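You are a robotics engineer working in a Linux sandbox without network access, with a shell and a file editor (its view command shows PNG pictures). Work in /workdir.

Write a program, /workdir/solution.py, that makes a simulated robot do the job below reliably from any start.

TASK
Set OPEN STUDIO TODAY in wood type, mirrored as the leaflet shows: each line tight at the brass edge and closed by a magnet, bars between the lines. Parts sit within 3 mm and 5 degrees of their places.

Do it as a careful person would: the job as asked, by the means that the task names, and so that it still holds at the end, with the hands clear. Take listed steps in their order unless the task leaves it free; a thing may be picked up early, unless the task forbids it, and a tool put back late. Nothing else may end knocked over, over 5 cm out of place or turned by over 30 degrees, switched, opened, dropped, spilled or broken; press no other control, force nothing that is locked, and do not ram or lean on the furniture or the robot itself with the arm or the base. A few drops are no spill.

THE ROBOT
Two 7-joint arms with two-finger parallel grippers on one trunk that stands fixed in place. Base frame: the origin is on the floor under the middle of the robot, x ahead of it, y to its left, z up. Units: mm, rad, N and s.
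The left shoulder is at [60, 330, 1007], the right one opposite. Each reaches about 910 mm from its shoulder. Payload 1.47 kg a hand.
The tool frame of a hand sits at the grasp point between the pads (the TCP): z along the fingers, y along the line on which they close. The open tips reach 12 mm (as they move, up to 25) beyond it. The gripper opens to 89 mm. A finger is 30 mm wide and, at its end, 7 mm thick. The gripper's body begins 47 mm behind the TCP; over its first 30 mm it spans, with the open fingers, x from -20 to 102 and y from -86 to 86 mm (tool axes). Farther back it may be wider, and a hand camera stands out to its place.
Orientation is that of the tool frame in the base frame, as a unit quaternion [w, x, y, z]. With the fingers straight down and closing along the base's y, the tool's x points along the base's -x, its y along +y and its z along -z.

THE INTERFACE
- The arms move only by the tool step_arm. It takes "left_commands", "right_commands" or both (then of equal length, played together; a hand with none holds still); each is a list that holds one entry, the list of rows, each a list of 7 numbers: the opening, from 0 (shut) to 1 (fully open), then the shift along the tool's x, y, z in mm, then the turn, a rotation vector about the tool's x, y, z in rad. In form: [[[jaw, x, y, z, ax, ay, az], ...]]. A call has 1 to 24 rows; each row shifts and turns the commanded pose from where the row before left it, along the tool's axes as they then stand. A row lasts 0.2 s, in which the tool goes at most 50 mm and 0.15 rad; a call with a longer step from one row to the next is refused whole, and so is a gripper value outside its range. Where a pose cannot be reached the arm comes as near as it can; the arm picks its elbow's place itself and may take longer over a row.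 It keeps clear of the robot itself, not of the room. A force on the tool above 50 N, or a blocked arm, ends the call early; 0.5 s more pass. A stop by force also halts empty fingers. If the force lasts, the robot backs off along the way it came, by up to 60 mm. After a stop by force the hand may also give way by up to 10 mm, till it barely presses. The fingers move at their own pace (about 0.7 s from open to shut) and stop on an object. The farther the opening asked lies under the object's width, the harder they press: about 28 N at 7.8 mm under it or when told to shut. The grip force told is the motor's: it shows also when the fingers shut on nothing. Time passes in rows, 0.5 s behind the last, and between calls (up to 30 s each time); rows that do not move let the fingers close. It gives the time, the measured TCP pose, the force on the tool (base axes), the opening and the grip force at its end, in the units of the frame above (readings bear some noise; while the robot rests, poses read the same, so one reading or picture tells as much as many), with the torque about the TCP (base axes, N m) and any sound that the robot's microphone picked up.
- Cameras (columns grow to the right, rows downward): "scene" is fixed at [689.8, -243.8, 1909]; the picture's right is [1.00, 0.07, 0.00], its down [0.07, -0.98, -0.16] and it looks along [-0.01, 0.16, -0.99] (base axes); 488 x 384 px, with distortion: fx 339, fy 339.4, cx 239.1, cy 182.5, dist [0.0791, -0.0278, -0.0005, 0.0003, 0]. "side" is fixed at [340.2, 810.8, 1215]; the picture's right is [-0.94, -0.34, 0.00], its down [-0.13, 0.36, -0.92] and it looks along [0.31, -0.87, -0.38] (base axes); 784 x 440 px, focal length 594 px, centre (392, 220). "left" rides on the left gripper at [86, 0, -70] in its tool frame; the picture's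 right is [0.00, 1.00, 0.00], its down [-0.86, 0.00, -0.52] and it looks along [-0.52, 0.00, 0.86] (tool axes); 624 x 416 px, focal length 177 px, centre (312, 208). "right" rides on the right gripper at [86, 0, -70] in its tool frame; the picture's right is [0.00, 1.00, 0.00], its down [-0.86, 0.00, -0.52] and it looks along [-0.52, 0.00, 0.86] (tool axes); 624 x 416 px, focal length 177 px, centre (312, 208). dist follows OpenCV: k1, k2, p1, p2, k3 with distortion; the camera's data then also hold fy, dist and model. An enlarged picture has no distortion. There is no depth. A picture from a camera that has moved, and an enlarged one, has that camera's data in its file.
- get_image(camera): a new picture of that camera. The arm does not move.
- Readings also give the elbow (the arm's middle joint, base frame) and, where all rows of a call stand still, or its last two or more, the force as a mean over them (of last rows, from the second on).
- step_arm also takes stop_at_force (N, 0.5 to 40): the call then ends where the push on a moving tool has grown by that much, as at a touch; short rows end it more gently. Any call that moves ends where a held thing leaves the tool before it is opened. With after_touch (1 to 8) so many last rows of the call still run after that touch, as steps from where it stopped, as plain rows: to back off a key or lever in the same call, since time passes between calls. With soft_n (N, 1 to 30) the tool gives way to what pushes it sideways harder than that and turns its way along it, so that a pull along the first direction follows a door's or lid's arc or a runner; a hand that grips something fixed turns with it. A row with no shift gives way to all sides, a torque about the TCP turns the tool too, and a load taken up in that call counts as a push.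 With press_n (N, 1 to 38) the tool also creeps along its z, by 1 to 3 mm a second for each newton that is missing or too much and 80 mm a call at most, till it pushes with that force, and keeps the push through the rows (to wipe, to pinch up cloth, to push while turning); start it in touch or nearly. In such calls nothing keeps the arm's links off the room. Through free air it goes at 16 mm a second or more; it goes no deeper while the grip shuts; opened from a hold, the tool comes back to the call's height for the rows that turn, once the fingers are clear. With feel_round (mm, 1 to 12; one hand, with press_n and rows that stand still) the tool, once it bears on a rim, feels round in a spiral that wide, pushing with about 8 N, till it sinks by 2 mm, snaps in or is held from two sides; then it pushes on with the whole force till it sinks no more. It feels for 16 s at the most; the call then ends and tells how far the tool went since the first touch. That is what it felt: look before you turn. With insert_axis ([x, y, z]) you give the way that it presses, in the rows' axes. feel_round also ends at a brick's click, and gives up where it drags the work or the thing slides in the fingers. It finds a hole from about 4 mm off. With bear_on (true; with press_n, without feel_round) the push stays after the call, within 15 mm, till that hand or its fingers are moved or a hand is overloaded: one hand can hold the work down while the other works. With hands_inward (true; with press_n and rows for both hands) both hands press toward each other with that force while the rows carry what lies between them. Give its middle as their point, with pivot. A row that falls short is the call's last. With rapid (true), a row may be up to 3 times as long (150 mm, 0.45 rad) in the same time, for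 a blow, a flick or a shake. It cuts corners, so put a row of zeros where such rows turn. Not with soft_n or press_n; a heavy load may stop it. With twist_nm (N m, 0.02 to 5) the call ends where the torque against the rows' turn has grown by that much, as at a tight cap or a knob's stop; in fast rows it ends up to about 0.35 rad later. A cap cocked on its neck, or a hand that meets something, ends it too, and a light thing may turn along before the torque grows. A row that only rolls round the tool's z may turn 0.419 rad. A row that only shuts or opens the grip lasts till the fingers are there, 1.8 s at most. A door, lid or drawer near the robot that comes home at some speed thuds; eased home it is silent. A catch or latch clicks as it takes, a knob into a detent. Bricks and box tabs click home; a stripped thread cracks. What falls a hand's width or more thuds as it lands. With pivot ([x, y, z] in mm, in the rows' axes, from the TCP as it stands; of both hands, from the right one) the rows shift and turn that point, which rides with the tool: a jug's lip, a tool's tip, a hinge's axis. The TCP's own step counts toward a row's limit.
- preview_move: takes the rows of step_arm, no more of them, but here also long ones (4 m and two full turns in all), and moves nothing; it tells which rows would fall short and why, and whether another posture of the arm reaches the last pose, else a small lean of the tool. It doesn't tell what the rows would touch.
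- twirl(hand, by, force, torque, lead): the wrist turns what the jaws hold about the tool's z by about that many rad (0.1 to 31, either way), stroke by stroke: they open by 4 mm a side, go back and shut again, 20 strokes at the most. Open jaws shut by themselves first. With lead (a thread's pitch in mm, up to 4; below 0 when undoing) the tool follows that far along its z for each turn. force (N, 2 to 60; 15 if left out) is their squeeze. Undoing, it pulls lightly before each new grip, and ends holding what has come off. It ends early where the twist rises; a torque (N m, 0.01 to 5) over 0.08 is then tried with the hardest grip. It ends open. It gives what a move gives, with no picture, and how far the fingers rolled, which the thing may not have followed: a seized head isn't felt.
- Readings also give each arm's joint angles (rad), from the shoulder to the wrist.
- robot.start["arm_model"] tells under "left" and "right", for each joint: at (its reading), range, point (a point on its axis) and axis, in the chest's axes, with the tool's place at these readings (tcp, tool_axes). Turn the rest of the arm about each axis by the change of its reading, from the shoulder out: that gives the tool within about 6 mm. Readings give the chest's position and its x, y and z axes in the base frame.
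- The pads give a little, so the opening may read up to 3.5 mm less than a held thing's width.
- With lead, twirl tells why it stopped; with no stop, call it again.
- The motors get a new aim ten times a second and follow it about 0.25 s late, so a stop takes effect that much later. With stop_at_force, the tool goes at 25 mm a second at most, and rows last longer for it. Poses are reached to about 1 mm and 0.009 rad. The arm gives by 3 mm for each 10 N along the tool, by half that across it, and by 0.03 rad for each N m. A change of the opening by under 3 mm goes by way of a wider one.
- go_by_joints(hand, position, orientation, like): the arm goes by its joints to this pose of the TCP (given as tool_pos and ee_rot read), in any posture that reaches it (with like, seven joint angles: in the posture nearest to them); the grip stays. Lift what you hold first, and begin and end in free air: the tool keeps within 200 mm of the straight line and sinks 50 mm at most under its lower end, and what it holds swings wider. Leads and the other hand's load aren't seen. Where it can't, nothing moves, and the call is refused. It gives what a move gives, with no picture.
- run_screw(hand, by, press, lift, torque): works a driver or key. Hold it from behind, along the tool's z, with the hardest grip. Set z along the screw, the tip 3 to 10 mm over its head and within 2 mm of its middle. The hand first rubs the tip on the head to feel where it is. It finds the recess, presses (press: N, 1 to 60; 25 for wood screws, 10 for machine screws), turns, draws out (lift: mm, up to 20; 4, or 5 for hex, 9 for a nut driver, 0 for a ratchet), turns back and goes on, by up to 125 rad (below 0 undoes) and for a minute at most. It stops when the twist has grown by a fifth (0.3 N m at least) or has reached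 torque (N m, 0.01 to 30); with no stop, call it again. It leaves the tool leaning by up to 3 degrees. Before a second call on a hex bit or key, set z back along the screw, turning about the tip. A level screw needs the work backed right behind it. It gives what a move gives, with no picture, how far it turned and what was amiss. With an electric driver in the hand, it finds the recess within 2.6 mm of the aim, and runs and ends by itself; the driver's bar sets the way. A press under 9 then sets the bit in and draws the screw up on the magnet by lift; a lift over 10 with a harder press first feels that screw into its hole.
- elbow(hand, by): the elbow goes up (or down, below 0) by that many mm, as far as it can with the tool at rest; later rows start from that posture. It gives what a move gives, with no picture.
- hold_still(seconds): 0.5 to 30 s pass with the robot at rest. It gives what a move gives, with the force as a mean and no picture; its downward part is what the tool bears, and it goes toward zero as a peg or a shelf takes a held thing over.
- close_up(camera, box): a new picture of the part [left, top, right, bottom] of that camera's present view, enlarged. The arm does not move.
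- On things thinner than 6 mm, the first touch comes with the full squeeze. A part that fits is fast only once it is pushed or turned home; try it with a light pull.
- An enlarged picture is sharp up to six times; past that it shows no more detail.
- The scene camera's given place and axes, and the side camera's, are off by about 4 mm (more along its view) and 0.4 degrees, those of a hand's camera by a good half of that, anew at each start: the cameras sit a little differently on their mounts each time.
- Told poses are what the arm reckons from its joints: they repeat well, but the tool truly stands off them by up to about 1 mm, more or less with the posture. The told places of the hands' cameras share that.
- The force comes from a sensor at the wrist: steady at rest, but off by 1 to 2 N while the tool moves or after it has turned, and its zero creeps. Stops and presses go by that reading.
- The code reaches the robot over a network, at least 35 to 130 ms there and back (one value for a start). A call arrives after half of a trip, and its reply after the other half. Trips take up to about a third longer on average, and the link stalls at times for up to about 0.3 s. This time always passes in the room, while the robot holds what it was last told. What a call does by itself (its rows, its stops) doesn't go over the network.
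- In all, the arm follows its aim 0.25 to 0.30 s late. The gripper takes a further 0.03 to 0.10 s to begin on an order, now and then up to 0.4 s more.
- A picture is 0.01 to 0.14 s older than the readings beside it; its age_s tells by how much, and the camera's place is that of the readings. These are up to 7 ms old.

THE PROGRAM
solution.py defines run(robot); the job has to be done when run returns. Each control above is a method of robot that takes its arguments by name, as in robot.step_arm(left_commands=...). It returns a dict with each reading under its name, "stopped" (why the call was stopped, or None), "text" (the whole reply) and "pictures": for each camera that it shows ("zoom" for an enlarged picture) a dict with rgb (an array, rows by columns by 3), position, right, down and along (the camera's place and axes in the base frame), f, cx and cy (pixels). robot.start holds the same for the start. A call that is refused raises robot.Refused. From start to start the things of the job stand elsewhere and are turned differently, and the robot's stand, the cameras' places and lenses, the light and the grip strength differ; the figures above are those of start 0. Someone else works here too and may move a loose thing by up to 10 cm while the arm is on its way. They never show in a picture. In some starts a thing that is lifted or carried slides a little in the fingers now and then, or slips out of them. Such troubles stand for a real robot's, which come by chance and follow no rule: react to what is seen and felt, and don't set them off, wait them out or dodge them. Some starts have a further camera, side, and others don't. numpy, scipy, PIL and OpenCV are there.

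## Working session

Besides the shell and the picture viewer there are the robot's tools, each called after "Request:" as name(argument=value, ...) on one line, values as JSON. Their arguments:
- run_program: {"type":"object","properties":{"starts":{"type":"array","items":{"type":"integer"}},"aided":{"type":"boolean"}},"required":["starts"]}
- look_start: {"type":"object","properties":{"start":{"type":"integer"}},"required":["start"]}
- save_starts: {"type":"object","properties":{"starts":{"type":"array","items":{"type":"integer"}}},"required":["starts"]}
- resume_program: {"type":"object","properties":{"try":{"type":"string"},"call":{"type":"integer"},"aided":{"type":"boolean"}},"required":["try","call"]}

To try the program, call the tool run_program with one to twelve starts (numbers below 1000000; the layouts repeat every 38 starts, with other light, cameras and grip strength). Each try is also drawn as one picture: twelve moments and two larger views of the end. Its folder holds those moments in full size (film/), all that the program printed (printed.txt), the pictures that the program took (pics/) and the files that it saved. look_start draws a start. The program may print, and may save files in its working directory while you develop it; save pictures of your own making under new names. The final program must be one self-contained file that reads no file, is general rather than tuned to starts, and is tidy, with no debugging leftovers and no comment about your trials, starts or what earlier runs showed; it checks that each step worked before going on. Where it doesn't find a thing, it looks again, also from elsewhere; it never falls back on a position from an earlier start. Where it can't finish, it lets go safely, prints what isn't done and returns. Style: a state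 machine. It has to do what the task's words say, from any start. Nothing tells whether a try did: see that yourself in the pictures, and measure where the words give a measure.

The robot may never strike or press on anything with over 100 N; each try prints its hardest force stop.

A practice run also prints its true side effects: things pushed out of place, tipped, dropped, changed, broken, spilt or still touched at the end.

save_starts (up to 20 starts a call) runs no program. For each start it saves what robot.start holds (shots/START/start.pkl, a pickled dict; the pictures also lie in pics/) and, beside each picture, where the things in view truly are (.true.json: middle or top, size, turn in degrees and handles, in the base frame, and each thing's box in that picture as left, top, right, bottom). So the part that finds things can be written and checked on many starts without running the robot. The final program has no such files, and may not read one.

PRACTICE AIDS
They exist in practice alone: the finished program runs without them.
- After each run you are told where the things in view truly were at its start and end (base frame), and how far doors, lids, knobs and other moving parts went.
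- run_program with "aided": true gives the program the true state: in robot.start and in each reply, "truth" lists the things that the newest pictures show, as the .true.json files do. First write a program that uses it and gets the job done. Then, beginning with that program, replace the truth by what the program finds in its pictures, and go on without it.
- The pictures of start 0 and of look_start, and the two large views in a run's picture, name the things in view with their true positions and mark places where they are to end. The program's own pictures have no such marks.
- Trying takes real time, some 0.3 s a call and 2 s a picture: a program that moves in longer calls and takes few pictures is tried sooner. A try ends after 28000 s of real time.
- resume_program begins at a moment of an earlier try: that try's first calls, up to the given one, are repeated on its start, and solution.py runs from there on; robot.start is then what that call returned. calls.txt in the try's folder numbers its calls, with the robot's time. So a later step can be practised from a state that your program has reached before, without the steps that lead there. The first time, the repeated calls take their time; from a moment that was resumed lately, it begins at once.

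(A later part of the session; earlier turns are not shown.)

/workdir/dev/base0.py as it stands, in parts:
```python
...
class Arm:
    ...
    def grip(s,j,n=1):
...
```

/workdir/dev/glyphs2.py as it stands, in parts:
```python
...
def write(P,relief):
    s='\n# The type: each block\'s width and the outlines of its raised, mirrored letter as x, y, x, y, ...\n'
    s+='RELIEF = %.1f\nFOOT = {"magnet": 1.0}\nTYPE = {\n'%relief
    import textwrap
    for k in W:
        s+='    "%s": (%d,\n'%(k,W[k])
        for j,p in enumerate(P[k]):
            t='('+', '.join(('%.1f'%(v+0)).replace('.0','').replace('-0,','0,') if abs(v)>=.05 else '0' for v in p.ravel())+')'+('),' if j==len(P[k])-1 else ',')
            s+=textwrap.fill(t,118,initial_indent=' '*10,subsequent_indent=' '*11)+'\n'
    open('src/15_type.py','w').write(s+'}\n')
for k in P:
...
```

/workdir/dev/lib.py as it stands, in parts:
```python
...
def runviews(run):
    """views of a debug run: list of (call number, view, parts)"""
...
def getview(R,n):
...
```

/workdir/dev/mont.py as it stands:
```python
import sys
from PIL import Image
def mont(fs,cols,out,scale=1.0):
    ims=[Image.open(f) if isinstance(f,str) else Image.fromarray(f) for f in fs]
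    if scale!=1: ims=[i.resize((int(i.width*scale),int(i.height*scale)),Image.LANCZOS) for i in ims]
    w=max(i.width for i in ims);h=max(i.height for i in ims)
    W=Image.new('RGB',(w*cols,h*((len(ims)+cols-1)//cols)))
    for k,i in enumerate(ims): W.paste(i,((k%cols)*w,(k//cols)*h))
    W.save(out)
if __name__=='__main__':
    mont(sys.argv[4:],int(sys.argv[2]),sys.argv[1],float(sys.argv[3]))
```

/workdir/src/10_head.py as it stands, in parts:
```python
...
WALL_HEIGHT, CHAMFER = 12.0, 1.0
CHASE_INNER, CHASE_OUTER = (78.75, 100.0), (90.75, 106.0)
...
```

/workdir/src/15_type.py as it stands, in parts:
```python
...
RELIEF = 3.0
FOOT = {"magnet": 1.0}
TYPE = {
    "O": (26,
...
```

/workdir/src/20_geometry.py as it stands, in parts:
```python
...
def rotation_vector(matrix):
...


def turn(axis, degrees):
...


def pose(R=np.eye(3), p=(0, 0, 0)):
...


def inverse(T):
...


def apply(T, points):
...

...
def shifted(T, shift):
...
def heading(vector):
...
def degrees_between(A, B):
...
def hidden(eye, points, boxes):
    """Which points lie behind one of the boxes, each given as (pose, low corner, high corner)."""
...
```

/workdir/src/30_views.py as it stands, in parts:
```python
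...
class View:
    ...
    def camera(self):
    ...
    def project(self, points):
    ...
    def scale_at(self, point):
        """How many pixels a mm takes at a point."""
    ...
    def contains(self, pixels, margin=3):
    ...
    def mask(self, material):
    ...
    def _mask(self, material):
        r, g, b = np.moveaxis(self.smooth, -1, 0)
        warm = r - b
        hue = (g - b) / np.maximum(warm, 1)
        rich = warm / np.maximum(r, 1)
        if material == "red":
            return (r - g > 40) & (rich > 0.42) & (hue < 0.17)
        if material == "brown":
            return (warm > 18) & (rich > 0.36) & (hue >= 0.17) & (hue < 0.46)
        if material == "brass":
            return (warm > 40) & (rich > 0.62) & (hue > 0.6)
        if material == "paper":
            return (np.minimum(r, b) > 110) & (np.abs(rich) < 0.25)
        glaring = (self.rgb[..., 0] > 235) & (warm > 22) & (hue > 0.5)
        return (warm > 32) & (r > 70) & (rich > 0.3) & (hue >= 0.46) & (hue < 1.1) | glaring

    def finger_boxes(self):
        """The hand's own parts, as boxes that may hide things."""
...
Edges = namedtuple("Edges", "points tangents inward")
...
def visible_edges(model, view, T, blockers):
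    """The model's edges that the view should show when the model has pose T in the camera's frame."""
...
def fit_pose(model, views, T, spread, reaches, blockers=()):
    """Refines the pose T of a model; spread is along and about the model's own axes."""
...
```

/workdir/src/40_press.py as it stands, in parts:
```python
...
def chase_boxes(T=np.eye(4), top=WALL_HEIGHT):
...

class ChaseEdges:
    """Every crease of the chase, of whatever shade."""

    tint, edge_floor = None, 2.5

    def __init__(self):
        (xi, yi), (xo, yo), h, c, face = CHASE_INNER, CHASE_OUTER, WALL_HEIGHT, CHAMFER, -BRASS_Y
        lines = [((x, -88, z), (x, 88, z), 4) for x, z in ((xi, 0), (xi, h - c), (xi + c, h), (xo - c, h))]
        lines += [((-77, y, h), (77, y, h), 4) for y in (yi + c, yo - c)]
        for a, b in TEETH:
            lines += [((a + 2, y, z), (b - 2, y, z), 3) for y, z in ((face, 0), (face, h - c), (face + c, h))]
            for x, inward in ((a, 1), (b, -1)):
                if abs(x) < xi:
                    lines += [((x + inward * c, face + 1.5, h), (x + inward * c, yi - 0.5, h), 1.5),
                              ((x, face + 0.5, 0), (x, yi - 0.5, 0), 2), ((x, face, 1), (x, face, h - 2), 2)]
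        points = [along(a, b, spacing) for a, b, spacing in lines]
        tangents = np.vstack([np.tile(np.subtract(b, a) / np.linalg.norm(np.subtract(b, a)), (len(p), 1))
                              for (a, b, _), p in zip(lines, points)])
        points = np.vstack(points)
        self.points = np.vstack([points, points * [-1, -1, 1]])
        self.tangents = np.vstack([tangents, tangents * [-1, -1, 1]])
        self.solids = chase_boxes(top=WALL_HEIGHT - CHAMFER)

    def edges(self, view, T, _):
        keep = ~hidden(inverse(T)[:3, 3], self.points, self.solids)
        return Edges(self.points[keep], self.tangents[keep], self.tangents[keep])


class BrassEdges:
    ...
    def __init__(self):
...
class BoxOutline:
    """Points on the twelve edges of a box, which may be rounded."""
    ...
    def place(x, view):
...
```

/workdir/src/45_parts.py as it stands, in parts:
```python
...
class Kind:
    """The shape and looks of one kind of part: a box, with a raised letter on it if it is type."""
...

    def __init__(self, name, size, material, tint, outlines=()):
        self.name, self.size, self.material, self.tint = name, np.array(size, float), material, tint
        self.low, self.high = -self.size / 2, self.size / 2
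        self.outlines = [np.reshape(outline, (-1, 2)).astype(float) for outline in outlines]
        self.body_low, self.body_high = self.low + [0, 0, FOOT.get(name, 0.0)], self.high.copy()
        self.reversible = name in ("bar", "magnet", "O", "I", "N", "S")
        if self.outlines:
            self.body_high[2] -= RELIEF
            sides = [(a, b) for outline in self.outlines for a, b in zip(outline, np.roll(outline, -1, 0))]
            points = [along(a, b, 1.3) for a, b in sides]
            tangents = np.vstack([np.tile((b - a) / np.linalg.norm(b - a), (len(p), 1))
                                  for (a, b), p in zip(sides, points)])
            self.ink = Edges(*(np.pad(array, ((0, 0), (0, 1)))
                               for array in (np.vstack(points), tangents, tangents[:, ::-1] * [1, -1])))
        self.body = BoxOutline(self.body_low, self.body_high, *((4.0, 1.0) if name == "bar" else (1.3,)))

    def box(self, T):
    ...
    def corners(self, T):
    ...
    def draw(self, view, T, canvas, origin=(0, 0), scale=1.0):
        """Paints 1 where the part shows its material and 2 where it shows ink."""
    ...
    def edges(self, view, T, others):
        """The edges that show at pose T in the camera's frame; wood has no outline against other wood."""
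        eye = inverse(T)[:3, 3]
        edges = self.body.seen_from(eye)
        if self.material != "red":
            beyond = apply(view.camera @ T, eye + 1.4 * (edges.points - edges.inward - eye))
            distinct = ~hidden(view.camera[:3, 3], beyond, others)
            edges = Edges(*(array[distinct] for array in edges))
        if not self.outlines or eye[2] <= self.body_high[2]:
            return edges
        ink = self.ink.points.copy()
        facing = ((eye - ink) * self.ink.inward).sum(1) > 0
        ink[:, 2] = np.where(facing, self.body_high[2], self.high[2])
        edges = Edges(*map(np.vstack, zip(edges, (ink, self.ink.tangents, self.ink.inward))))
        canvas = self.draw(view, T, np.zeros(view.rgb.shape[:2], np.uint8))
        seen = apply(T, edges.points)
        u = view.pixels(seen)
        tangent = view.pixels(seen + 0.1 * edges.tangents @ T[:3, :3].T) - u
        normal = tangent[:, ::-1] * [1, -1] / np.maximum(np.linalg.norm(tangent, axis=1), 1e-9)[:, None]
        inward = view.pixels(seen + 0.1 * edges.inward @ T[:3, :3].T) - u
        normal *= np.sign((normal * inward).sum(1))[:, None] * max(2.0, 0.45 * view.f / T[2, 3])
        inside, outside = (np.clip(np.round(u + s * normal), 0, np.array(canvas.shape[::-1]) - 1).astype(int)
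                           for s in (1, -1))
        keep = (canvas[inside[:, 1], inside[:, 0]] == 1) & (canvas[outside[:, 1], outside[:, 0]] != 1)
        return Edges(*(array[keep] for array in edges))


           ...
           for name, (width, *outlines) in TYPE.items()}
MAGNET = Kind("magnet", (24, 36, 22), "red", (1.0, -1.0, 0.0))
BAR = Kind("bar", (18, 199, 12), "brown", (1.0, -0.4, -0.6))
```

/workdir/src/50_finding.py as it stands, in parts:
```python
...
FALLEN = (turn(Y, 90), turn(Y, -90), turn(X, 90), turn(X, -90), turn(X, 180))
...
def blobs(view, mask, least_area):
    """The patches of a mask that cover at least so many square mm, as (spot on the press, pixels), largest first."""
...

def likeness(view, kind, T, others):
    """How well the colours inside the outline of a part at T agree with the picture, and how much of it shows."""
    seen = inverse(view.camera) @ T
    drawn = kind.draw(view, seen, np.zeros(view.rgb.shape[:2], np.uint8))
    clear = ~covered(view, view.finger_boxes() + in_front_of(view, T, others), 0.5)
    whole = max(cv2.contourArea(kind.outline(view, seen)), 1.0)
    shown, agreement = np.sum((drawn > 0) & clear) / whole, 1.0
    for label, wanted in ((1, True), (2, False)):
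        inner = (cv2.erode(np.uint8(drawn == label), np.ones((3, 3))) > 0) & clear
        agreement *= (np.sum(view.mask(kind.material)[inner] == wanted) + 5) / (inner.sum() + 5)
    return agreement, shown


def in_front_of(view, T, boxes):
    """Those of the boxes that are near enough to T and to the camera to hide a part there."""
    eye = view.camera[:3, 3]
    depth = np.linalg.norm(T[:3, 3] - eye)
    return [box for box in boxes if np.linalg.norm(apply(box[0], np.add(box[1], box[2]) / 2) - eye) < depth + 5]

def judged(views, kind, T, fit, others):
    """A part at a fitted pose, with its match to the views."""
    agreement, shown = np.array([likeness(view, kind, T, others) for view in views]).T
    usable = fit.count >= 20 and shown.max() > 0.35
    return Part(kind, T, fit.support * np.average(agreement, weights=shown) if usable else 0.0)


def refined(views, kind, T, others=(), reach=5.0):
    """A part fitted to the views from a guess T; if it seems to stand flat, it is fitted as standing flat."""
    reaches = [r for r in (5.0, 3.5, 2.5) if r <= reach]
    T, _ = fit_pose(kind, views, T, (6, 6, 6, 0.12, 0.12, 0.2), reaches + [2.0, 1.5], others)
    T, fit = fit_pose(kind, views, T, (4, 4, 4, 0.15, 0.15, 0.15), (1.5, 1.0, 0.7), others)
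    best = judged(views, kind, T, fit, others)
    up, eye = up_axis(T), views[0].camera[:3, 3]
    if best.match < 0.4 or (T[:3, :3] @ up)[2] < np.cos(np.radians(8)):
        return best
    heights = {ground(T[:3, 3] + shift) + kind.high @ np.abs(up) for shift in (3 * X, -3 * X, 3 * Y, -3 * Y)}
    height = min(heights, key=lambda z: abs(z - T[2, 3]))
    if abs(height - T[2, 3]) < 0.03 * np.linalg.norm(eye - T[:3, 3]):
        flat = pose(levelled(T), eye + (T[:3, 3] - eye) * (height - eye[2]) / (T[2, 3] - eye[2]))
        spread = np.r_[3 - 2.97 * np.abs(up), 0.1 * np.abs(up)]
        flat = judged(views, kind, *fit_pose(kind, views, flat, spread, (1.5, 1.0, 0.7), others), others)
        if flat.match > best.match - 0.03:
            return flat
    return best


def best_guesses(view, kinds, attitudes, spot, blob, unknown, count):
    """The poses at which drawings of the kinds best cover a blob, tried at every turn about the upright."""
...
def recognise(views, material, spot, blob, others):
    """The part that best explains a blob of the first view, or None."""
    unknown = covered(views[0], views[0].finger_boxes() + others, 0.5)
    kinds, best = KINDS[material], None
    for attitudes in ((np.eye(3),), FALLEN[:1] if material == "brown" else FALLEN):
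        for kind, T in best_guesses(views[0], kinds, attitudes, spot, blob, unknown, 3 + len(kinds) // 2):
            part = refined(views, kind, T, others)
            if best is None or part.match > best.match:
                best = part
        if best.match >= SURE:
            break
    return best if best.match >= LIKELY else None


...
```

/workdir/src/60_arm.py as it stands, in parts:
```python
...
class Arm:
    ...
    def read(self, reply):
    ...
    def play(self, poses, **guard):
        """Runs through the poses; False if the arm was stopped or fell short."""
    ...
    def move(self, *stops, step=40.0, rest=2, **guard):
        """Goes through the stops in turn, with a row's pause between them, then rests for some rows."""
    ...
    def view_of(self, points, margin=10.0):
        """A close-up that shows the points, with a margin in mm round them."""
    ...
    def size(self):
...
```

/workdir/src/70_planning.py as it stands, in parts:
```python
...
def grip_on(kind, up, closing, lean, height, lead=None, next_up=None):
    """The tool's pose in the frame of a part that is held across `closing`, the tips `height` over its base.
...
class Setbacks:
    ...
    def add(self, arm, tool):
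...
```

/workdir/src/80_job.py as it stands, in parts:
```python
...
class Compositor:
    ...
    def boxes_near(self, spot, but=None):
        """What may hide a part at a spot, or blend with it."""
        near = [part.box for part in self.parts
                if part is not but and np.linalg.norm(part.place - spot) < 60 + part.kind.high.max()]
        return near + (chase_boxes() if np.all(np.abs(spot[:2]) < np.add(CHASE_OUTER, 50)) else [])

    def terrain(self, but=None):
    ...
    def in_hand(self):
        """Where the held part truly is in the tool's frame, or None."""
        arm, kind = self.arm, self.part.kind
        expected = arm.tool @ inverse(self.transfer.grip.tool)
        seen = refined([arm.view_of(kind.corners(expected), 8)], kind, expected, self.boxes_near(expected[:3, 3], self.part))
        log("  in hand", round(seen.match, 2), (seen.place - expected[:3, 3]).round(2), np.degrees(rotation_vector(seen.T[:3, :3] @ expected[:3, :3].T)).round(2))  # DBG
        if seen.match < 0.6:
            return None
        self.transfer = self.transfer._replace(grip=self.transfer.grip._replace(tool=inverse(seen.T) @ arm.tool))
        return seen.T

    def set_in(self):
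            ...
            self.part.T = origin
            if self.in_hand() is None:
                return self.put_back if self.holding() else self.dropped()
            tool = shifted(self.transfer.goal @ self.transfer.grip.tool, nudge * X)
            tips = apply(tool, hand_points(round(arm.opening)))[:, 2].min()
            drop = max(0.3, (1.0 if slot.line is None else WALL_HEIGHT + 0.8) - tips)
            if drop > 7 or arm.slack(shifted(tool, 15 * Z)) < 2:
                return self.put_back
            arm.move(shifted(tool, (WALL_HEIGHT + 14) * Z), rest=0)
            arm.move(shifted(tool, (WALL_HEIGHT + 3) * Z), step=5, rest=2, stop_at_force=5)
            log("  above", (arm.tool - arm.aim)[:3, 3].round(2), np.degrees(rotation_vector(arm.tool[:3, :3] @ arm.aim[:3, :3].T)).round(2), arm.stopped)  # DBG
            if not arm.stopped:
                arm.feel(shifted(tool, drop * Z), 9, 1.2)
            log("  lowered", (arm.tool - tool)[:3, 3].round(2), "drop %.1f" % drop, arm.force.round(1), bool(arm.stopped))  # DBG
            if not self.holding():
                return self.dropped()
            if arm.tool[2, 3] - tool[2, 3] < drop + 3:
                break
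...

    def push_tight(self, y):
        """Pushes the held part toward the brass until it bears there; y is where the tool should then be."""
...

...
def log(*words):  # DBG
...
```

Request:
run_program(starts=[8], aided=true)

```text
start 8: the program ran to its end; ended at 95 s after 55 calls; force stops 0; side effects: none; picture: runs/013_start8/film.png
truly, at the start (base frame, mm): spacing bar middle [527.0, -252.0, 764.0], turned 0.0 degrees; spacing bar middle [527.0, 42.0, 764.0], turned 0.0 degrees; letter o block middle [458.0, 186.0, 770.0], turned -93.0 degrees; letter p block middle [600.0, -319.0, 770.0], turned 39.0 degrees; letter e block middle [484.0, 147.0, 770.0], turned -87.0 degrees; letter n block middle [549.0, -531.0, 762.0], turned -128.0 degrees; red block magnet middle [525.0, 331.0, 761.0], turned 62.0 degrees; letter s block middle [668.0, -314.0, 762.0], turned 34.0 degrees; letter t block middle [599.0, 98.0, 770.0], turned -90.0 degrees; letter u block middle [615.0, -384.0, 770.0], turned -137.0 degrees; letter d block middle [464.0, 317.0, 762.0], turned 37.0 degrees; letter i block middle [695.0, -122.0, 762.0], turned -120.0 degrees; letter o block middle [600.0, 213.0, 770.0], turned -32.0 degrees; red block magnet middle [585.0, -438.0, 769.0], turned 99.0 degrees; letter t block middle [542.0, 128.0, 770.0], turned -160.0 degrees; letter o block middle [475.0, -364.0, 770.0], turned 8.0 degrees
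truly, at the end (base frame, mm): spacing bar middle [527.0, -252.0, 764.0], turned 0.0 degrees; spacing bar middle [527.0, 42.0, 764.0], turned 0.0 degrees; letter o block middle [458.0, 186.0, 770.0], turned -93.0 degrees; letter p block middle [600.0, -319.0, 770.0], turned 39.0 degrees; letter e block middle [484.0, 147.0, 770.0], turned -87.0 degrees; letter n block middle [549.0, -531.0, 762.0], turned -128.0 degrees; red block magnet middle [525.0, 331.0, 761.0], turned 62.0 degrees; letter s block middle [668.0, -314.0, 762.0], turned 34.0 degrees; letter t block middle [599.0, 98.0, 770.0], turned -90.0 degrees; letter u block middle [615.0, -384.0, 770.0], turned -137.0 degrees; letter d block middle [464.0, 317.0, 762.0], turned 37.0 degrees; letter i block middle [695.0, -122.0, 762.0], turned -120.0 degrees; letter o block middle [600.0, 213.0, 770.0], turned -32.0 degrees; red block magnet middle [585.0, -438.0, 769.0], turned 99.0 degrees; letter t block middle [542.0, 128.0, 770.0], turned -160.0 degrees; letter o block middle [475.0, -364.0, 770.0], turned 8.0 degrees
arrive [ 0.1  0.1 -0.8] [ 0.16 -0.   -0.  ]
down [ 0.7 -0.9 -0.9] [ 0.16 -0.   -0.  ]
 wait [ 0.8 -0.9 -0.9] [ 0.16 -0.   -0.  ]
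 wait [ 0.7 -0.9 -0.9] [ 0.16 -0.   -0.  ]
 corr [-0.4 -0.1  0.3] [-0.24 -0.08 -0.  ]
 corr [0.3 1.1 0.2] [ 0.16 -0.   -0.  ]
 corr [-0.4 -0.6 -0.1] [ 0.16 -0.   -0.  ]
 feel [-0.3 -0.3 -0.3] [ 0.16 -0.   -0.  ]
 feel [ 0.1 -0.2 -0.5] [ 0.16 -0.   -0.  ]
 feel [-0.2 -0.3  0.1] [ 0.16 -0.   -0.  ]
 feel [-0.5 -0.5 -0.3] [ 0.16 -0.   -0.  ]
 -x.3 [-0.4 -0.5 -0.1] [ 0.16 -0.   -0.  ]
 -x.3 [-0.4 -0.5 -0.2] [ 0.16 -0.   -0.  ]
 -x.3 [-1.2 -0.7 -0.1] [ 0.16 -0.   -0.  ]
 -x.3 [-1.1 -0.7 -0.2] [ 0.16 -0.   -0.  ]
 -y3 [-1.1 -1.1 -0.3] [ 0.16 -0.   -0.  ]
 -y3 [-1.6 -0.5 -0.3] [ 0.16 -0.   -0.  ]
arrive [ 0.7 -1.2  0.6] [-0.16  0.   -0.32]
down [ 0.7 -1.4  0.4] [-0.16  0.   -0.32]
 wait [ 0.7 -1.4  0.5] [-0.16  0.   -0.32]
 wait [ 0.7 -1.4  0.5] [-0.16  0.   -0.32]
 corr [ 0.4 -0.3 -0.5] [-0.16  0.    0.16]
 corr [-0.6  0.5  0.4] [ 0.32  0.16 -0.32]
 corr [0.3 0.  0.1] [-0.16  0.    0.16]
 feel [ 0.2  0.1 -0.8] [-0.24  0.08  0.16]
 feel [0.4 0.1 0.1] [-0.16  0.    0.16]
 feel [ 0.7  0.1 -0.1] [-0.16  0.    0.16]
 feel [-0.3 -0.2 -0.4] [-0.16  0.    0.16]
 -x.3 [-0.2 -0.1 -0.3] [-0.16  0.    0.16]
 -x.3 [-0.3 -0.1 -0.3] [-0.16  0.    0.16]
 -x.3 [-0.2 -0.1 -0.3] [-0.16  0.    0.16]
 -x.3 [-1.3 -0.3 -0.2] [-0.16  0.    0.16]
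 -y3 [-0.3 -0.6 -0.4] [-0.16  0.    0.16]
 -y3 [-1.2  0.2 -0.8] [-0.16  0.    0.16]
arrive [0.8 0.1 0.1] [-0.24  0.08 -0.32]
down [1.4 0.3 0.1] [-0.24  0.08 -0.32]
 wait [1.4 0.3 0.2] [-0.24  0.08 -0.32]
 wait [1.4 0.3 0.2] [-0.24  0.08 -0.32]
 corr [ 0.5 -0.3  0. ] [0.32 0.16 0.16]
 corr [-0.7 -0.4  0. ] [-0.08 -0.41 -0.32]
 corr [0.1 1.  0. ] [-0.24  0.08  0.16]
 feel [ 0.1  0.6 -0.5] [-0.24  0.08  0.16]
 feel [ 0.3  0.8 -0.8] [-0.24  0.08  0.16]
 feel [ 0.1  0.7 -0.1] [-0.24  0.08  0.16]
 feel [ 0.1  0.8 -0.4] [-0.24  0.08  0.16]
 -x.3 [ 0.2  0.8 -0.3] [-0.24  0.08  0.16]
 -x.3 [ 0.2  0.8 -0.3] [-0.24  0.08  0.16]
 -x.3 [-1.   0.7 -0.2] [-0.24  0.08  0.16]
 -x.3 [-1.   0.7 -0.2] [-0.24  0.08  0.16]
 -y3 [-0.9  0.3 -0.1] [-0.24  0.08  0.16]
 -y3 [-1.1 -0.1 -0.2] [-0.24  0.08  0.16]
```

```bash
cd /workdir && python - <<'E'
s=open('src/15_type.py').read()
s=s.replace('FOOT = {"magnet": 1.0}\n','')
open('src/15_type.py','w').write(s)

s=open('src/45_parts.py').read()
s=s.replace('def __init__(self, name, size, material, tint, outlines=()):','def __init__(self, name, size, material, tint, outlines=(), foot=0.0, rounding=0.0):')
s=s.replace('FOOT.get(name, 0.0)','foot')
s=s.replace('''        self.body = BoxOutline(self.body_low, self.body_high, *((4.0, 1.0) if name == "bar" else (1.3,)))
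''','''        self.body = BoxOutline(self.body_low, self.body_high, max(1.3, self.size[1] / 50), 1.0, rounding)
        ticks = [np.linspace(low + 1, high - 1, 14) for low, high in zip(self.body_low, self.body_high)]
        faces = [(k, sign, np.array(list(product(*ticks[:k], [bound[k]], *ticks[k + 1:]))))
                 for k in range(3) for sign, bound in ((-1, self.body_low), (1, self.body_high))]
        self.skin = np.vstack([points for _, _, points in faces])
        self.skin_normals = np.vstack([np.tile(sign * np.eye(3)[k] * np.prod(np.delete(self.size, k)), (len(points), 1))
                                       for k, sign, points in faces])
''')
s=s.replace('''        if self.material != "red":
            beyond = apply(view.camera @ T, eye + 1.4 * (edges.points - edges.inward - eye))
            distinct = ~hidden(view.camera[:3, 3], beyond, others)
            edges = Edges(*(array[distinct] for array in edges))
''','''        keep = ~hidden(view.camera[:3, 3], apply(view.camera @ T, edges.points), walls_near((view.camera @ T)[:3, 3]))
        if self.material != "red":
            beyond = apply(view.camera @ T, eye + 1.4 * (edges.points - edges.inward - eye))
            keep &= ~hidden(view.camera[:3, 3], beyond, others)
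        edges = Edges(*(array[keep] for array in edges))
''')
s=s.replace('(1.0, -1.0, 0.0))','(1.0, -1.0, 0.0), foot=3.5, rounding=1.5)').replace('(1.0, -0.4, -0.6))','(1.0, -0.4, -0.6), rounding=0.5)')
open('src/45_parts.py','w').write(s)

s=open('src/40_press.py').read()
s=s.replace('''class ChaseEdges:''','''def walls_near(point):
    return chase_boxes() if np.all(np.abs(point[:2]) < np.add(CHASE_OUTER, 50)) else []


class ChaseEdges:''')
open('src/40_press.py','w').write(s)

s=open('src/50_finding.py').read()
a=s.index('def likeness('); b=s.index('def judged(')
s=s[:a]+'''def likeness(view, kind, T, others):
    """How well the colours on a part at T agree with the picture, and how much of the part shows."""
    eye = view.camera[:3, 3]
    weight = np.maximum(((apply(inverse(T), eye) - kind.skin) * kind.skin_normals).sum(1), 0)
    points, weight = apply(T, kind.skin[weight > 0]), weight[weight > 0] / weight.sum()
    u = view.project(points)
    shows = view.contains(u) & ~hidden(eye, points, view.finger_boxes() + walls_near(T[:3, 3]) + list(others))
    columns, rows = np.round(u[shows]).astype(int).T
    drawn = kind.draw(view, inverse(view.camera) @ T, np.zeros(view.rgb.shape[:2], np.uint8))
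    agreement = 1.0
    for label, wanted in ((1, True), (2, False)):
        share = weight[shows] * cv2.erode(np.uint8(drawn == label), np.ones((3, 3)))[rows, columns]
        agreement *= (share @ (view.mask(kind.material)[rows, columns] == wanted) + 0.01) / (share.sum() + 0.01)
    return agreement, weight[shows].sum()


'''+s[b:]
s=s.replace("usable = fit.count >= 20 and shown.max() > 0.35","usable = fit.count >= 20 and shown.max() > 0.25")
s=s.replace("np.cos(np.radians(8))","np.cos(np.radians(25))").replace("< 0.03 * np.linalg.norm(eye - T[:3, 3])","< 0.05 * np.linalg.norm(eye - T[:3, 3])")
s=s.replace('''kind, flat, spread, (1.5, 1.0, 0.7)''','''kind, flat, spread, (2.0, 1.5, 1.0, 0.7)''').replace("flat, spread, (1.5, 1.0, 0.7), others)","flat, spread, (2.0, 1.5, 1.0, 0.7), others)")
s=s.replace('''for attitudes in ((np.eye(3),), FALLEN[:1] if material == "brown" else FALLEN):''','''for attitudes in [[np.eye(3)]] + [FALLEN] * (material != "brown"):''')
open('src/50_finding.py','w').write(s)

s=open('src/80_job.py').read()
s=s.replace('''        near = [part.box for part in self.parts
                if part is not but and np.linalg.norm(part.place - spot) < 60 + part.kind.high.max()]
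        return near + (chase_boxes() if np.all(np.abs(spot[:2]) < np.add(CHASE_OUTER, 50)) else [])
''','''        reach = 40 + (BAR if but is None else but.kind).high.max()
        return [part.box for part in self.parts
                if part is not but and np.linalg.norm(part.place - spot) < reach + part.kind.high.max()]
''')
s=s.replace('''        seen = refined([arm.view_of(kind.corners(expected), 8)], kind, expected, self.boxes_near(expected[:3, 3], self.part))
''','''        views, others = [arm.view_of(kind.corners(expected), 8)], self.boxes_near(expected[:3, 3], self.part)
        closing = np.abs(np.round(self.transfer.grip.tool[:3, 1]))
        spread = np.r_[5 - 4 * closing, 0.01 + 0.15 * closing]
        seen = judged(views, kind, *fit_pose(kind, views, expected, spread, (5, 3.5, 2.5, 1.5, 1, 0.7, 0.5), others), others)
''')
a=s.index("            arm.move(shifted(tool, (WALL_HEIGHT + 14) * Z), rest=0)"); b=s.index('            log("  lowered"')
s=s[:a]+'''            self.lower(tool, drop)
'''+s[b:]
s=s.replace('''    def push_tight(self''','''    def lower(self, tool, drop):
        """Goes down to `drop` over the tool pose, trimming the arm's drift on the way; ends early at a touch."""
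        arm, trim = self.arm, np.zeros(3)
        arm.move(shifted(tool, 27 * Z), rest=0)
        for height, gain in ((WALL_HEIGHT + 7, 1.0), (WALL_HEIGHT + 2.5, 0.6)):
            if not arm.move(shifted(tool, trim + height * Z), step=3, rest=1, stop_at_force=5):
                return
            trim -= gain * (arm.tool[:3, 3] - tool[:3, 3]) * [1, 1, 0]
            log("  above", (arm.tool - tool)[:3, 3].round(2), np.degrees(rotation_vector(arm.tool[:3, :3] @ arm.aim[:3, :3].T)).round(2))  # DBG
        arm.play([shifted(tool, trim + height * Z) for height in np.linspace(WALL_HEIGHT + 1.5, drop, 11)], stop_at_force=12)

    def push_tight(self''')
open('src/80_job.py','w').write(s)
E
cat > dev/t1.py <<'E'
exec(open('dev/lib.py').read())
import time
R=runviews(12)
for n in (42,43,44,46,47,48,51,53,57,58,59,177,181,189,190):
    v,parts=getview(R,n); v2,p2=getview(R,min(k for k in R if k>n)); new=p2[-1] if len(p2)>len(parts) else None
    if new is None: continue
    t=time.time(); m=new.kind.material
    B=sorted(blobs(v,v.mask(m),130),key=lambda b:np.linalg.norm(b[0]-new.place))
    p=recognise([v],m,*B[0],[q.box for q in parts if np.linalg.norm(q.place-new.place)<140])
    print(n,p,p and (round(p.match,2),p.place[2].round(1),p.T[2,:3]),round(time.time()-t,2))
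for n in (77,83,89,106,112,118,134,140,146,152,158):
    v,parts=getview(R,n); G=grip_on(BAR,Z,X,0,3)[0]
    for G in (grip_on(BAR,Z,X,0,3)[0],):
        E0=v.tool@inverse(G)
        T,f=fit_pose(BAR,[v],E0,(1,5,5,.16,.01,.01),(5,3.5,2.5,1.5,1,.7,.5)); print(n,f.x[:3],np.degrees(f.x[3:]),round(f.support,2),f.count)
E
python dev/t1.py
```

```text
42 None None 0.13
43 O at (-68, 291) (np.float64(0.93), np.float64(6.1), array([0.008, 0.009, 1.   ])) 0.87
44 T at (74, 203) (np.float64(0.96), np.float64(7.5), array([-0., -0.,  1.])) 0.79
46 Y at (3, 351) (np.float64(0.82), np.float64(8.6), array([-0.018,  0.01 ,  1.   ])) 5.05
47 T at (17, 233) (np.float64(0.93), np.float64(7.5), array([ 0., -0.,  1.])) 0.63
48 E at (-41, 251) (np.float64(0.89), np.float64(7.5), array([0., 0., 1.])) 0.66
51 magnet at (1, 436) (np.float64(0.99), np.float64(-1.0), array([ 0., -0.,  1.])) 0.06
53 D at (-59, 422) (np.float64(0.79), np.float64(-0.5), array([-0.,  0.,  1.])) 4.71
57 bar at (0, -147) (np.float64(0.89), np.float64(-1.9), array([0.022, 0.022, 1.   ])) 0.09
58 magnet at (58, -332) (np.float64(0.98), np.float64(7.0), array([-0.,  0.,  1.])) 0.09
59 magnet at (0, -320) (np.float64(0.97), np.float64(7.0), array([-0., -0.,  1.])) 0.05
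177 magnet at (-0, 436) (np.float64(0.98), np.float64(-1.0), array([0., 0., 1.])) 0.05
181 Y at (3, 352) (np.float64(0.88), np.float64(7.5), array([ 0., -0.,  1.])) 0.75
189 magnet at (58, -332) (np.float64(0.99), np.float64(7.0), array([-0.,  0.,  1.])) 0.07
190 magnet at (-0, -320) (np.float64(0.98), np.float64(7.0), array([-0.,  0.,  1.])) 0.05
77 [-0.552 -0.906 -5.152] [-0.217 -0.078  0.086] 0.85 122
83 [-0.649 -1.18  -4.787] [0.531 0.011 0.012] 0.87 122
89 [-0.322  0.297 -5.718] [ 2.813 -0.01  -0.031] 0.7 106
106 [-0.219 -0.535  0.293] [ 0.228 -0.148 -0.359] 0.87 122
112 [-0.14  -0.633  0.149] [ 0.099 -0.162 -0.316] 0.85 123
118 [ 0.074 -0.345  0.23 ] [-0.113 -0.319 -0.22 ] 0.82 130
134 [ 0.118 -2.298 -0.771] [-0.322 -0.026 -0.062] 0.86 122
140 [-0.133 -2.26  -0.528] [-0.295 -0.098 -0.18 ] 0.89 124
146 [-0.016 -2.195 -0.855] [-0.18  -0.08  -0.255] 0.82 130
152 [ 0.062 -2.15  -0.788] [-0.134 -0.1   -0.253] 0.84 128
158 [-0.082 -2.518 -0.79 ] [-0.194 -0.096 -0.262] 0.83 127
```

```bash
cd /workdir && cat > dev/t1.py <<'E'
exec(open('dev/lib.py').read())
R=runviews(12); ims=[]
for n,T0 in ((42,pose(turn(Z,90),(0,147,2))),(46,None),(53,None),(57,pose(turn(Z,90),(0,-147,2))),(48,None),(43,None)):
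    v,parts=getview(R,n); v2,p2=getview(R,min(k for k in R if k>n)); new=p2[-1]
    k=new.kind; T0=new.T if T0 is None else T0
    O=[q.box for q in parts if np.linalg.norm(q.place-new.place)<140]
    T,f=fit_pose(k,[v],T0,(3,3,.03,0,0,.1),(3,2,1.5,1,.7),O)
    T2,f2=fit_pose(k,[v],T,(3,3,5,.1,.1,.1),(2,1.5,1,.7),O)
    print(n,k.name,f.support,likeness(v,k,T,O),f2.x,f2.support, 'height of camera',v.camera[2,3])
    im=v.rgb.astype(np.uint8).copy(); m=v.mask(k.material); im[~m]=im[~m]*[.6,.6,1]+[0,0,0]
    e=visible_edges(k,v,inverse(v.camera)@T,O)
    u=v.project(apply(T,e.points)); c=u.mean(0); h=np.ptp(u,axis=0).max()/2+10
    sc=200/h; M=np.c_[sc*np.eye(2),208-sc*c]; im=cv2.warpAffine(im,M,(416,416),flags=cv2.INTER_CUBIC)
    for q in u*sc+M[:,2]: cv2.circle(im,(int(q[0]*16),int(q[1]*16)),14,(0,255,0),-1,cv2.LINE_AA,4)
    ims.append(im)
mont(ims,3,'pics/a.png')
E
python dev/t1.py
```

```text
42 bar 0.8769230769230769 (np.float64(0.9533582089552236), np.float64(0.9999999999999998)) [ 0.048 -0.088 -1.624 -0.008  0.001 -0.   ] 1.0 height of camera 293.5011147047354
46 Y 0.9761904761904762 (np.float64(0.8012287553330961), np.float64(0.9999999999999998)) [ 0.473 -0.513  0.965  0.01   0.018  0.001] 1.0 height of camera 293.5012102247248
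53 D 0.9745762711864406 (np.float64(0.8062945337546792), np.float64(1.0)) [ 0.381 -0.544  1.415  0.006  0.007  0.001] 0.9916666666666667 height of camera 292.89611110913694
57 bar 0.9266666666666666 (np.float64(0.9342360757797399), np.float64(0.9999999999999999)) [ 0.287 -0.063 -5.157  0.036 -0.016  0.002] 1.0 height of camera 292.933251924606
48 E 1.0 (np.float64(0.8774683481609332), np.float64(1.0)) [-0.286 -0.268 -0.664 -0.008  0.008  0.003] 1.0 height of camera 293.5012102552087
43 O 0.9767441860465116 (np.float64(0.9476650748374499), np.float64(0.9999999999999999)) [ 0.03   0.027 -0.072 -0.    -0.     0.   ] 0.9814814814814815 height of camera 293.5011861682244
```

View /workdir/pics/a.png

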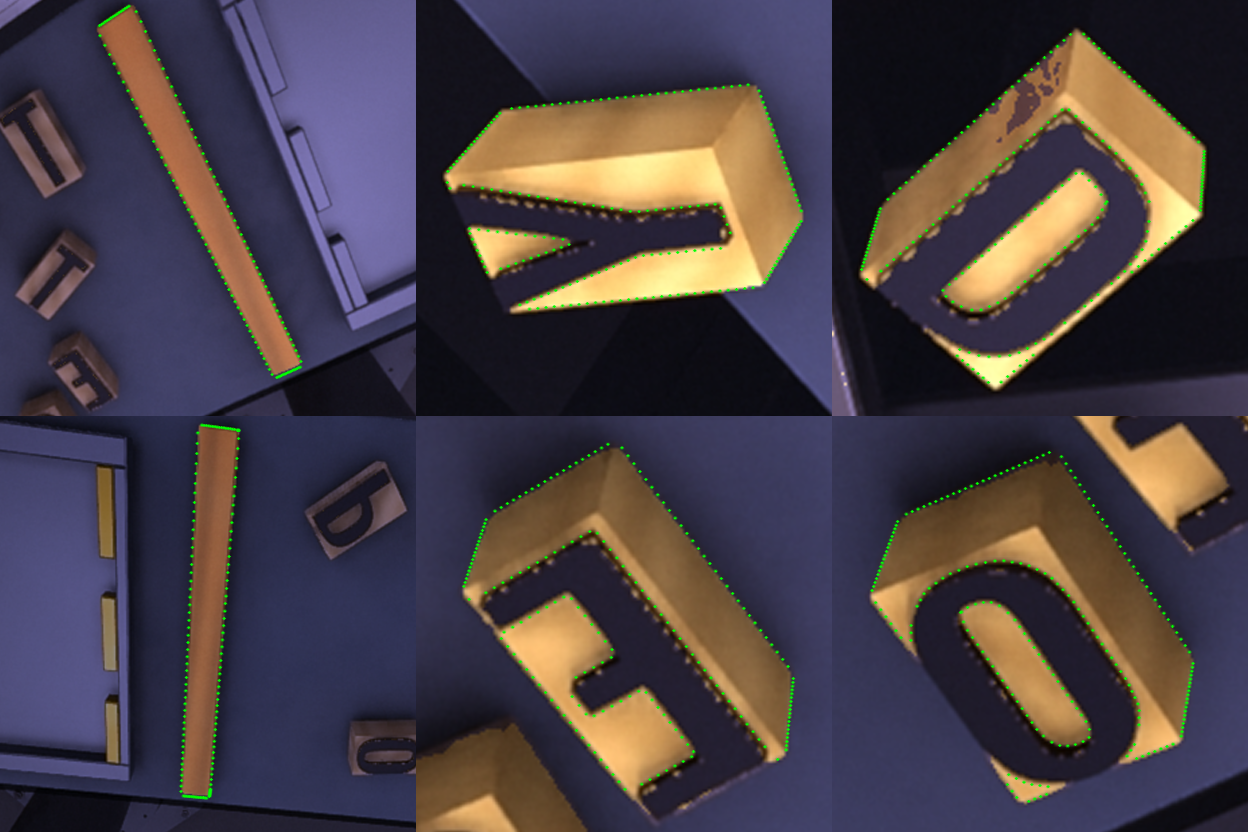

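```bash
cd /workdir && python - <<'E'
s=open('src/30_views.py').read()
s=s.replace("(hue >= 0.17) & (hue < 0.46)","(hue >= 0.17) & (hue < 0.48)").replace("(hue >= 0.46) & (hue < 1.1)","(hue >= 0.41) & (hue < 1.1)")
open('src/30_views.py','w').write(s)
s=open('src/50_finding.py').read()
s=s.replace('''    for label, wanted in ((1, True), (2, False)):
        share = weight[shows] * cv2.erode(np.uint8(drawn == label), np.ones((3, 3)))[rows, columns]
''','''    for label, wanted, rim in ((1, True, 0.4), (2, False, 1.3)):
        size = 1 + 2 * max(1, round(rim * view.scale_at(T[:3, 3])))
        share = weight[shows] * cv2.erode(np.uint8(drawn == label), np.ones((size, size)))[rows, columns]
''')
s=s.replace('''        if flat.match > best.match - 0.03:''','''        if flat.match > best.match - (0.1 if degrees_between(flat.T, T) < 5 else 0.03):''')
open('src/50_finding.py','w').write(s)
E
cat > dev/t1.py <<'E'
exec(open('dev/lib.py').read())
R=runviews(12)
data=[(42,pose(turn(Z,90),(0,147,2))),(57,pose(turn(Z,90),(0,-147,2))),(70,pose(turn(Z,90),(0,-147,2))),(125,pose(p=(29,0,6))),(127,pose(p=(29,0,6))),(165,pose(p=(29,0,6))),(170,pose(turn(Z,90),(0,147,2)))]
for r in (0,.5,1,1.5):
    K=Kind('bar',(18,199,12),'brown',BAR.tint,rounding=r); o=[]
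    for n,T in data:
        v,_=getview(R,n)
        T1,f=fit_pose(K,[v],T,(3,3,.03,0,0,.1),(3,2,1.5,1,.7)); T2,f2=fit_pose(K,[v],T1,(5,5,5,.1,.01,.1),(1.5,1,.7,.5))
        o.append(f'{f.support:.2f}/{f2.x[2]:.1f}({T1[0,3]:.1f},{T1[1,3]:.1f})')
    print(r,*o)
v,parts=getview(R,42)
for b in blobs(v,v.mask('brown'),900):
    print(b[0])
    for k,T in best_guesses(v,[BAR],[np.eye(3)],*b,np.zeros_like(b[1]),3):
        p=refined([v],k,T); print('  ',T[:3,3],heading(T[:3,0]),p.place,p.T[2,:3],p.match)
E
python dev/t1.py
```

```text
0 0.87/-1.5(1.3,146.9) 0.88/-7.2(-0.0,-146.9) 0.87/-1.9(-0.7,-146.8) 0.83/-2.3(28.9,0.5) 0.83/-1.9(28.9,0.4) 0.83/-2.2(28.9,0.4) 0.75/-4.1(0.2,147.5)
0.5 0.88/-1.8(1.4,146.9) 0.93/-5.8(-0.0,-146.9) 0.88/-1.5(-0.7,-146.8) 0.88/-1.9(28.9,0.6) 0.97/-1.4(29.0,0.5) 0.84/-1.7(28.9,0.5) 0.99/-2.7(0.1,147.2)
1 0.93/-1.1(1.4,146.9) 0.95/-5.3(0.0,-146.9) 0.88/-1.1(-0.6,-146.8) 0.98/-1.5(28.9,1.8) 0.98/-1.0(28.9,1.0) 0.98/-1.3(28.9,0.5) 0.99/-0.7(0.2,147.1)
1.5 0.98/-0.8(1.5,146.9) 1.00/-4.0(0.0,-146.9) 0.89/-0.7(-0.6,-146.8) 0.98/-1.0(28.9,1.4) 0.97/-0.6(28.9,0.7) 0.98/-0.8(28.9,1.1) 0.99/1.3(0.0,147.2)
[ 22.845 146.755   6.   ]
   [ -5.234 146.567   2.   ] 90.0 [ -4.772 146.891   2.   ] [-0.  0.  1.] 0.6965813728445198
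   [104.374  45.389   2.   ] 150.0 [104.374  45.389   2.   ] [0. 0. 1.] 0.0
   [152.219 108.869   2.   ] 174.0 [155.682 108.739   2.756] [-0.007  0.007  1.   ] 0.015663951897523985
```

```bash
cd /workdir && cat > dev/t1.py <<'E'
exec(open('dev/lib.py').read())
R=runviews(12); ims=[]
K=Kind('bar',(18,199,12),'brown',BAR.tint,rounding=.5)
for n,T in ((127,pose(p=(29,0,6))),(70,pose(turn(Z,90),(0,-147,2))),(134,None)):
    v,_=getview(R,n)
    if T is None: T=fit_pose(K,[v],v.tool@inverse(grip_on(BAR,Z,X,0,3)[0]),(1,5,5,.16,.01,.01),(5,3.5,2.5,1.5,1,.7,.5))[0]
    else: T=fit_pose(K,[v],T,(3,3,.03,0,0,.1),(3,2,1.5,1,.7))[0]
    e=visible_edges(K,v,inverse(v.camera)@T,[]); u=v.project(apply(T,e.points))
    for end in (-95,95):
        p=apply(T,(0,end,3)); c=v.project(p); sc=200/(18*v.scale_at(p)); M=np.c_[sc*np.eye(2),208-sc*c]
        im=cv2.warpAffine(v.rgb.astype(np.uint8),M,(416,416),flags=cv2.INTER_CUBIC)
        for q in u*sc+M[:,2]: cv2.circle(im,(int(q[0]*16),int(q[1]*16)),18,(0,255,0),-1,cv2.LINE_AA,4)
        ims.append(im)
mont(ims[::2]+ims[1::2],3,'pics/a.png',.8)
E
python dev/t1.py
```

```text
(no output)
```

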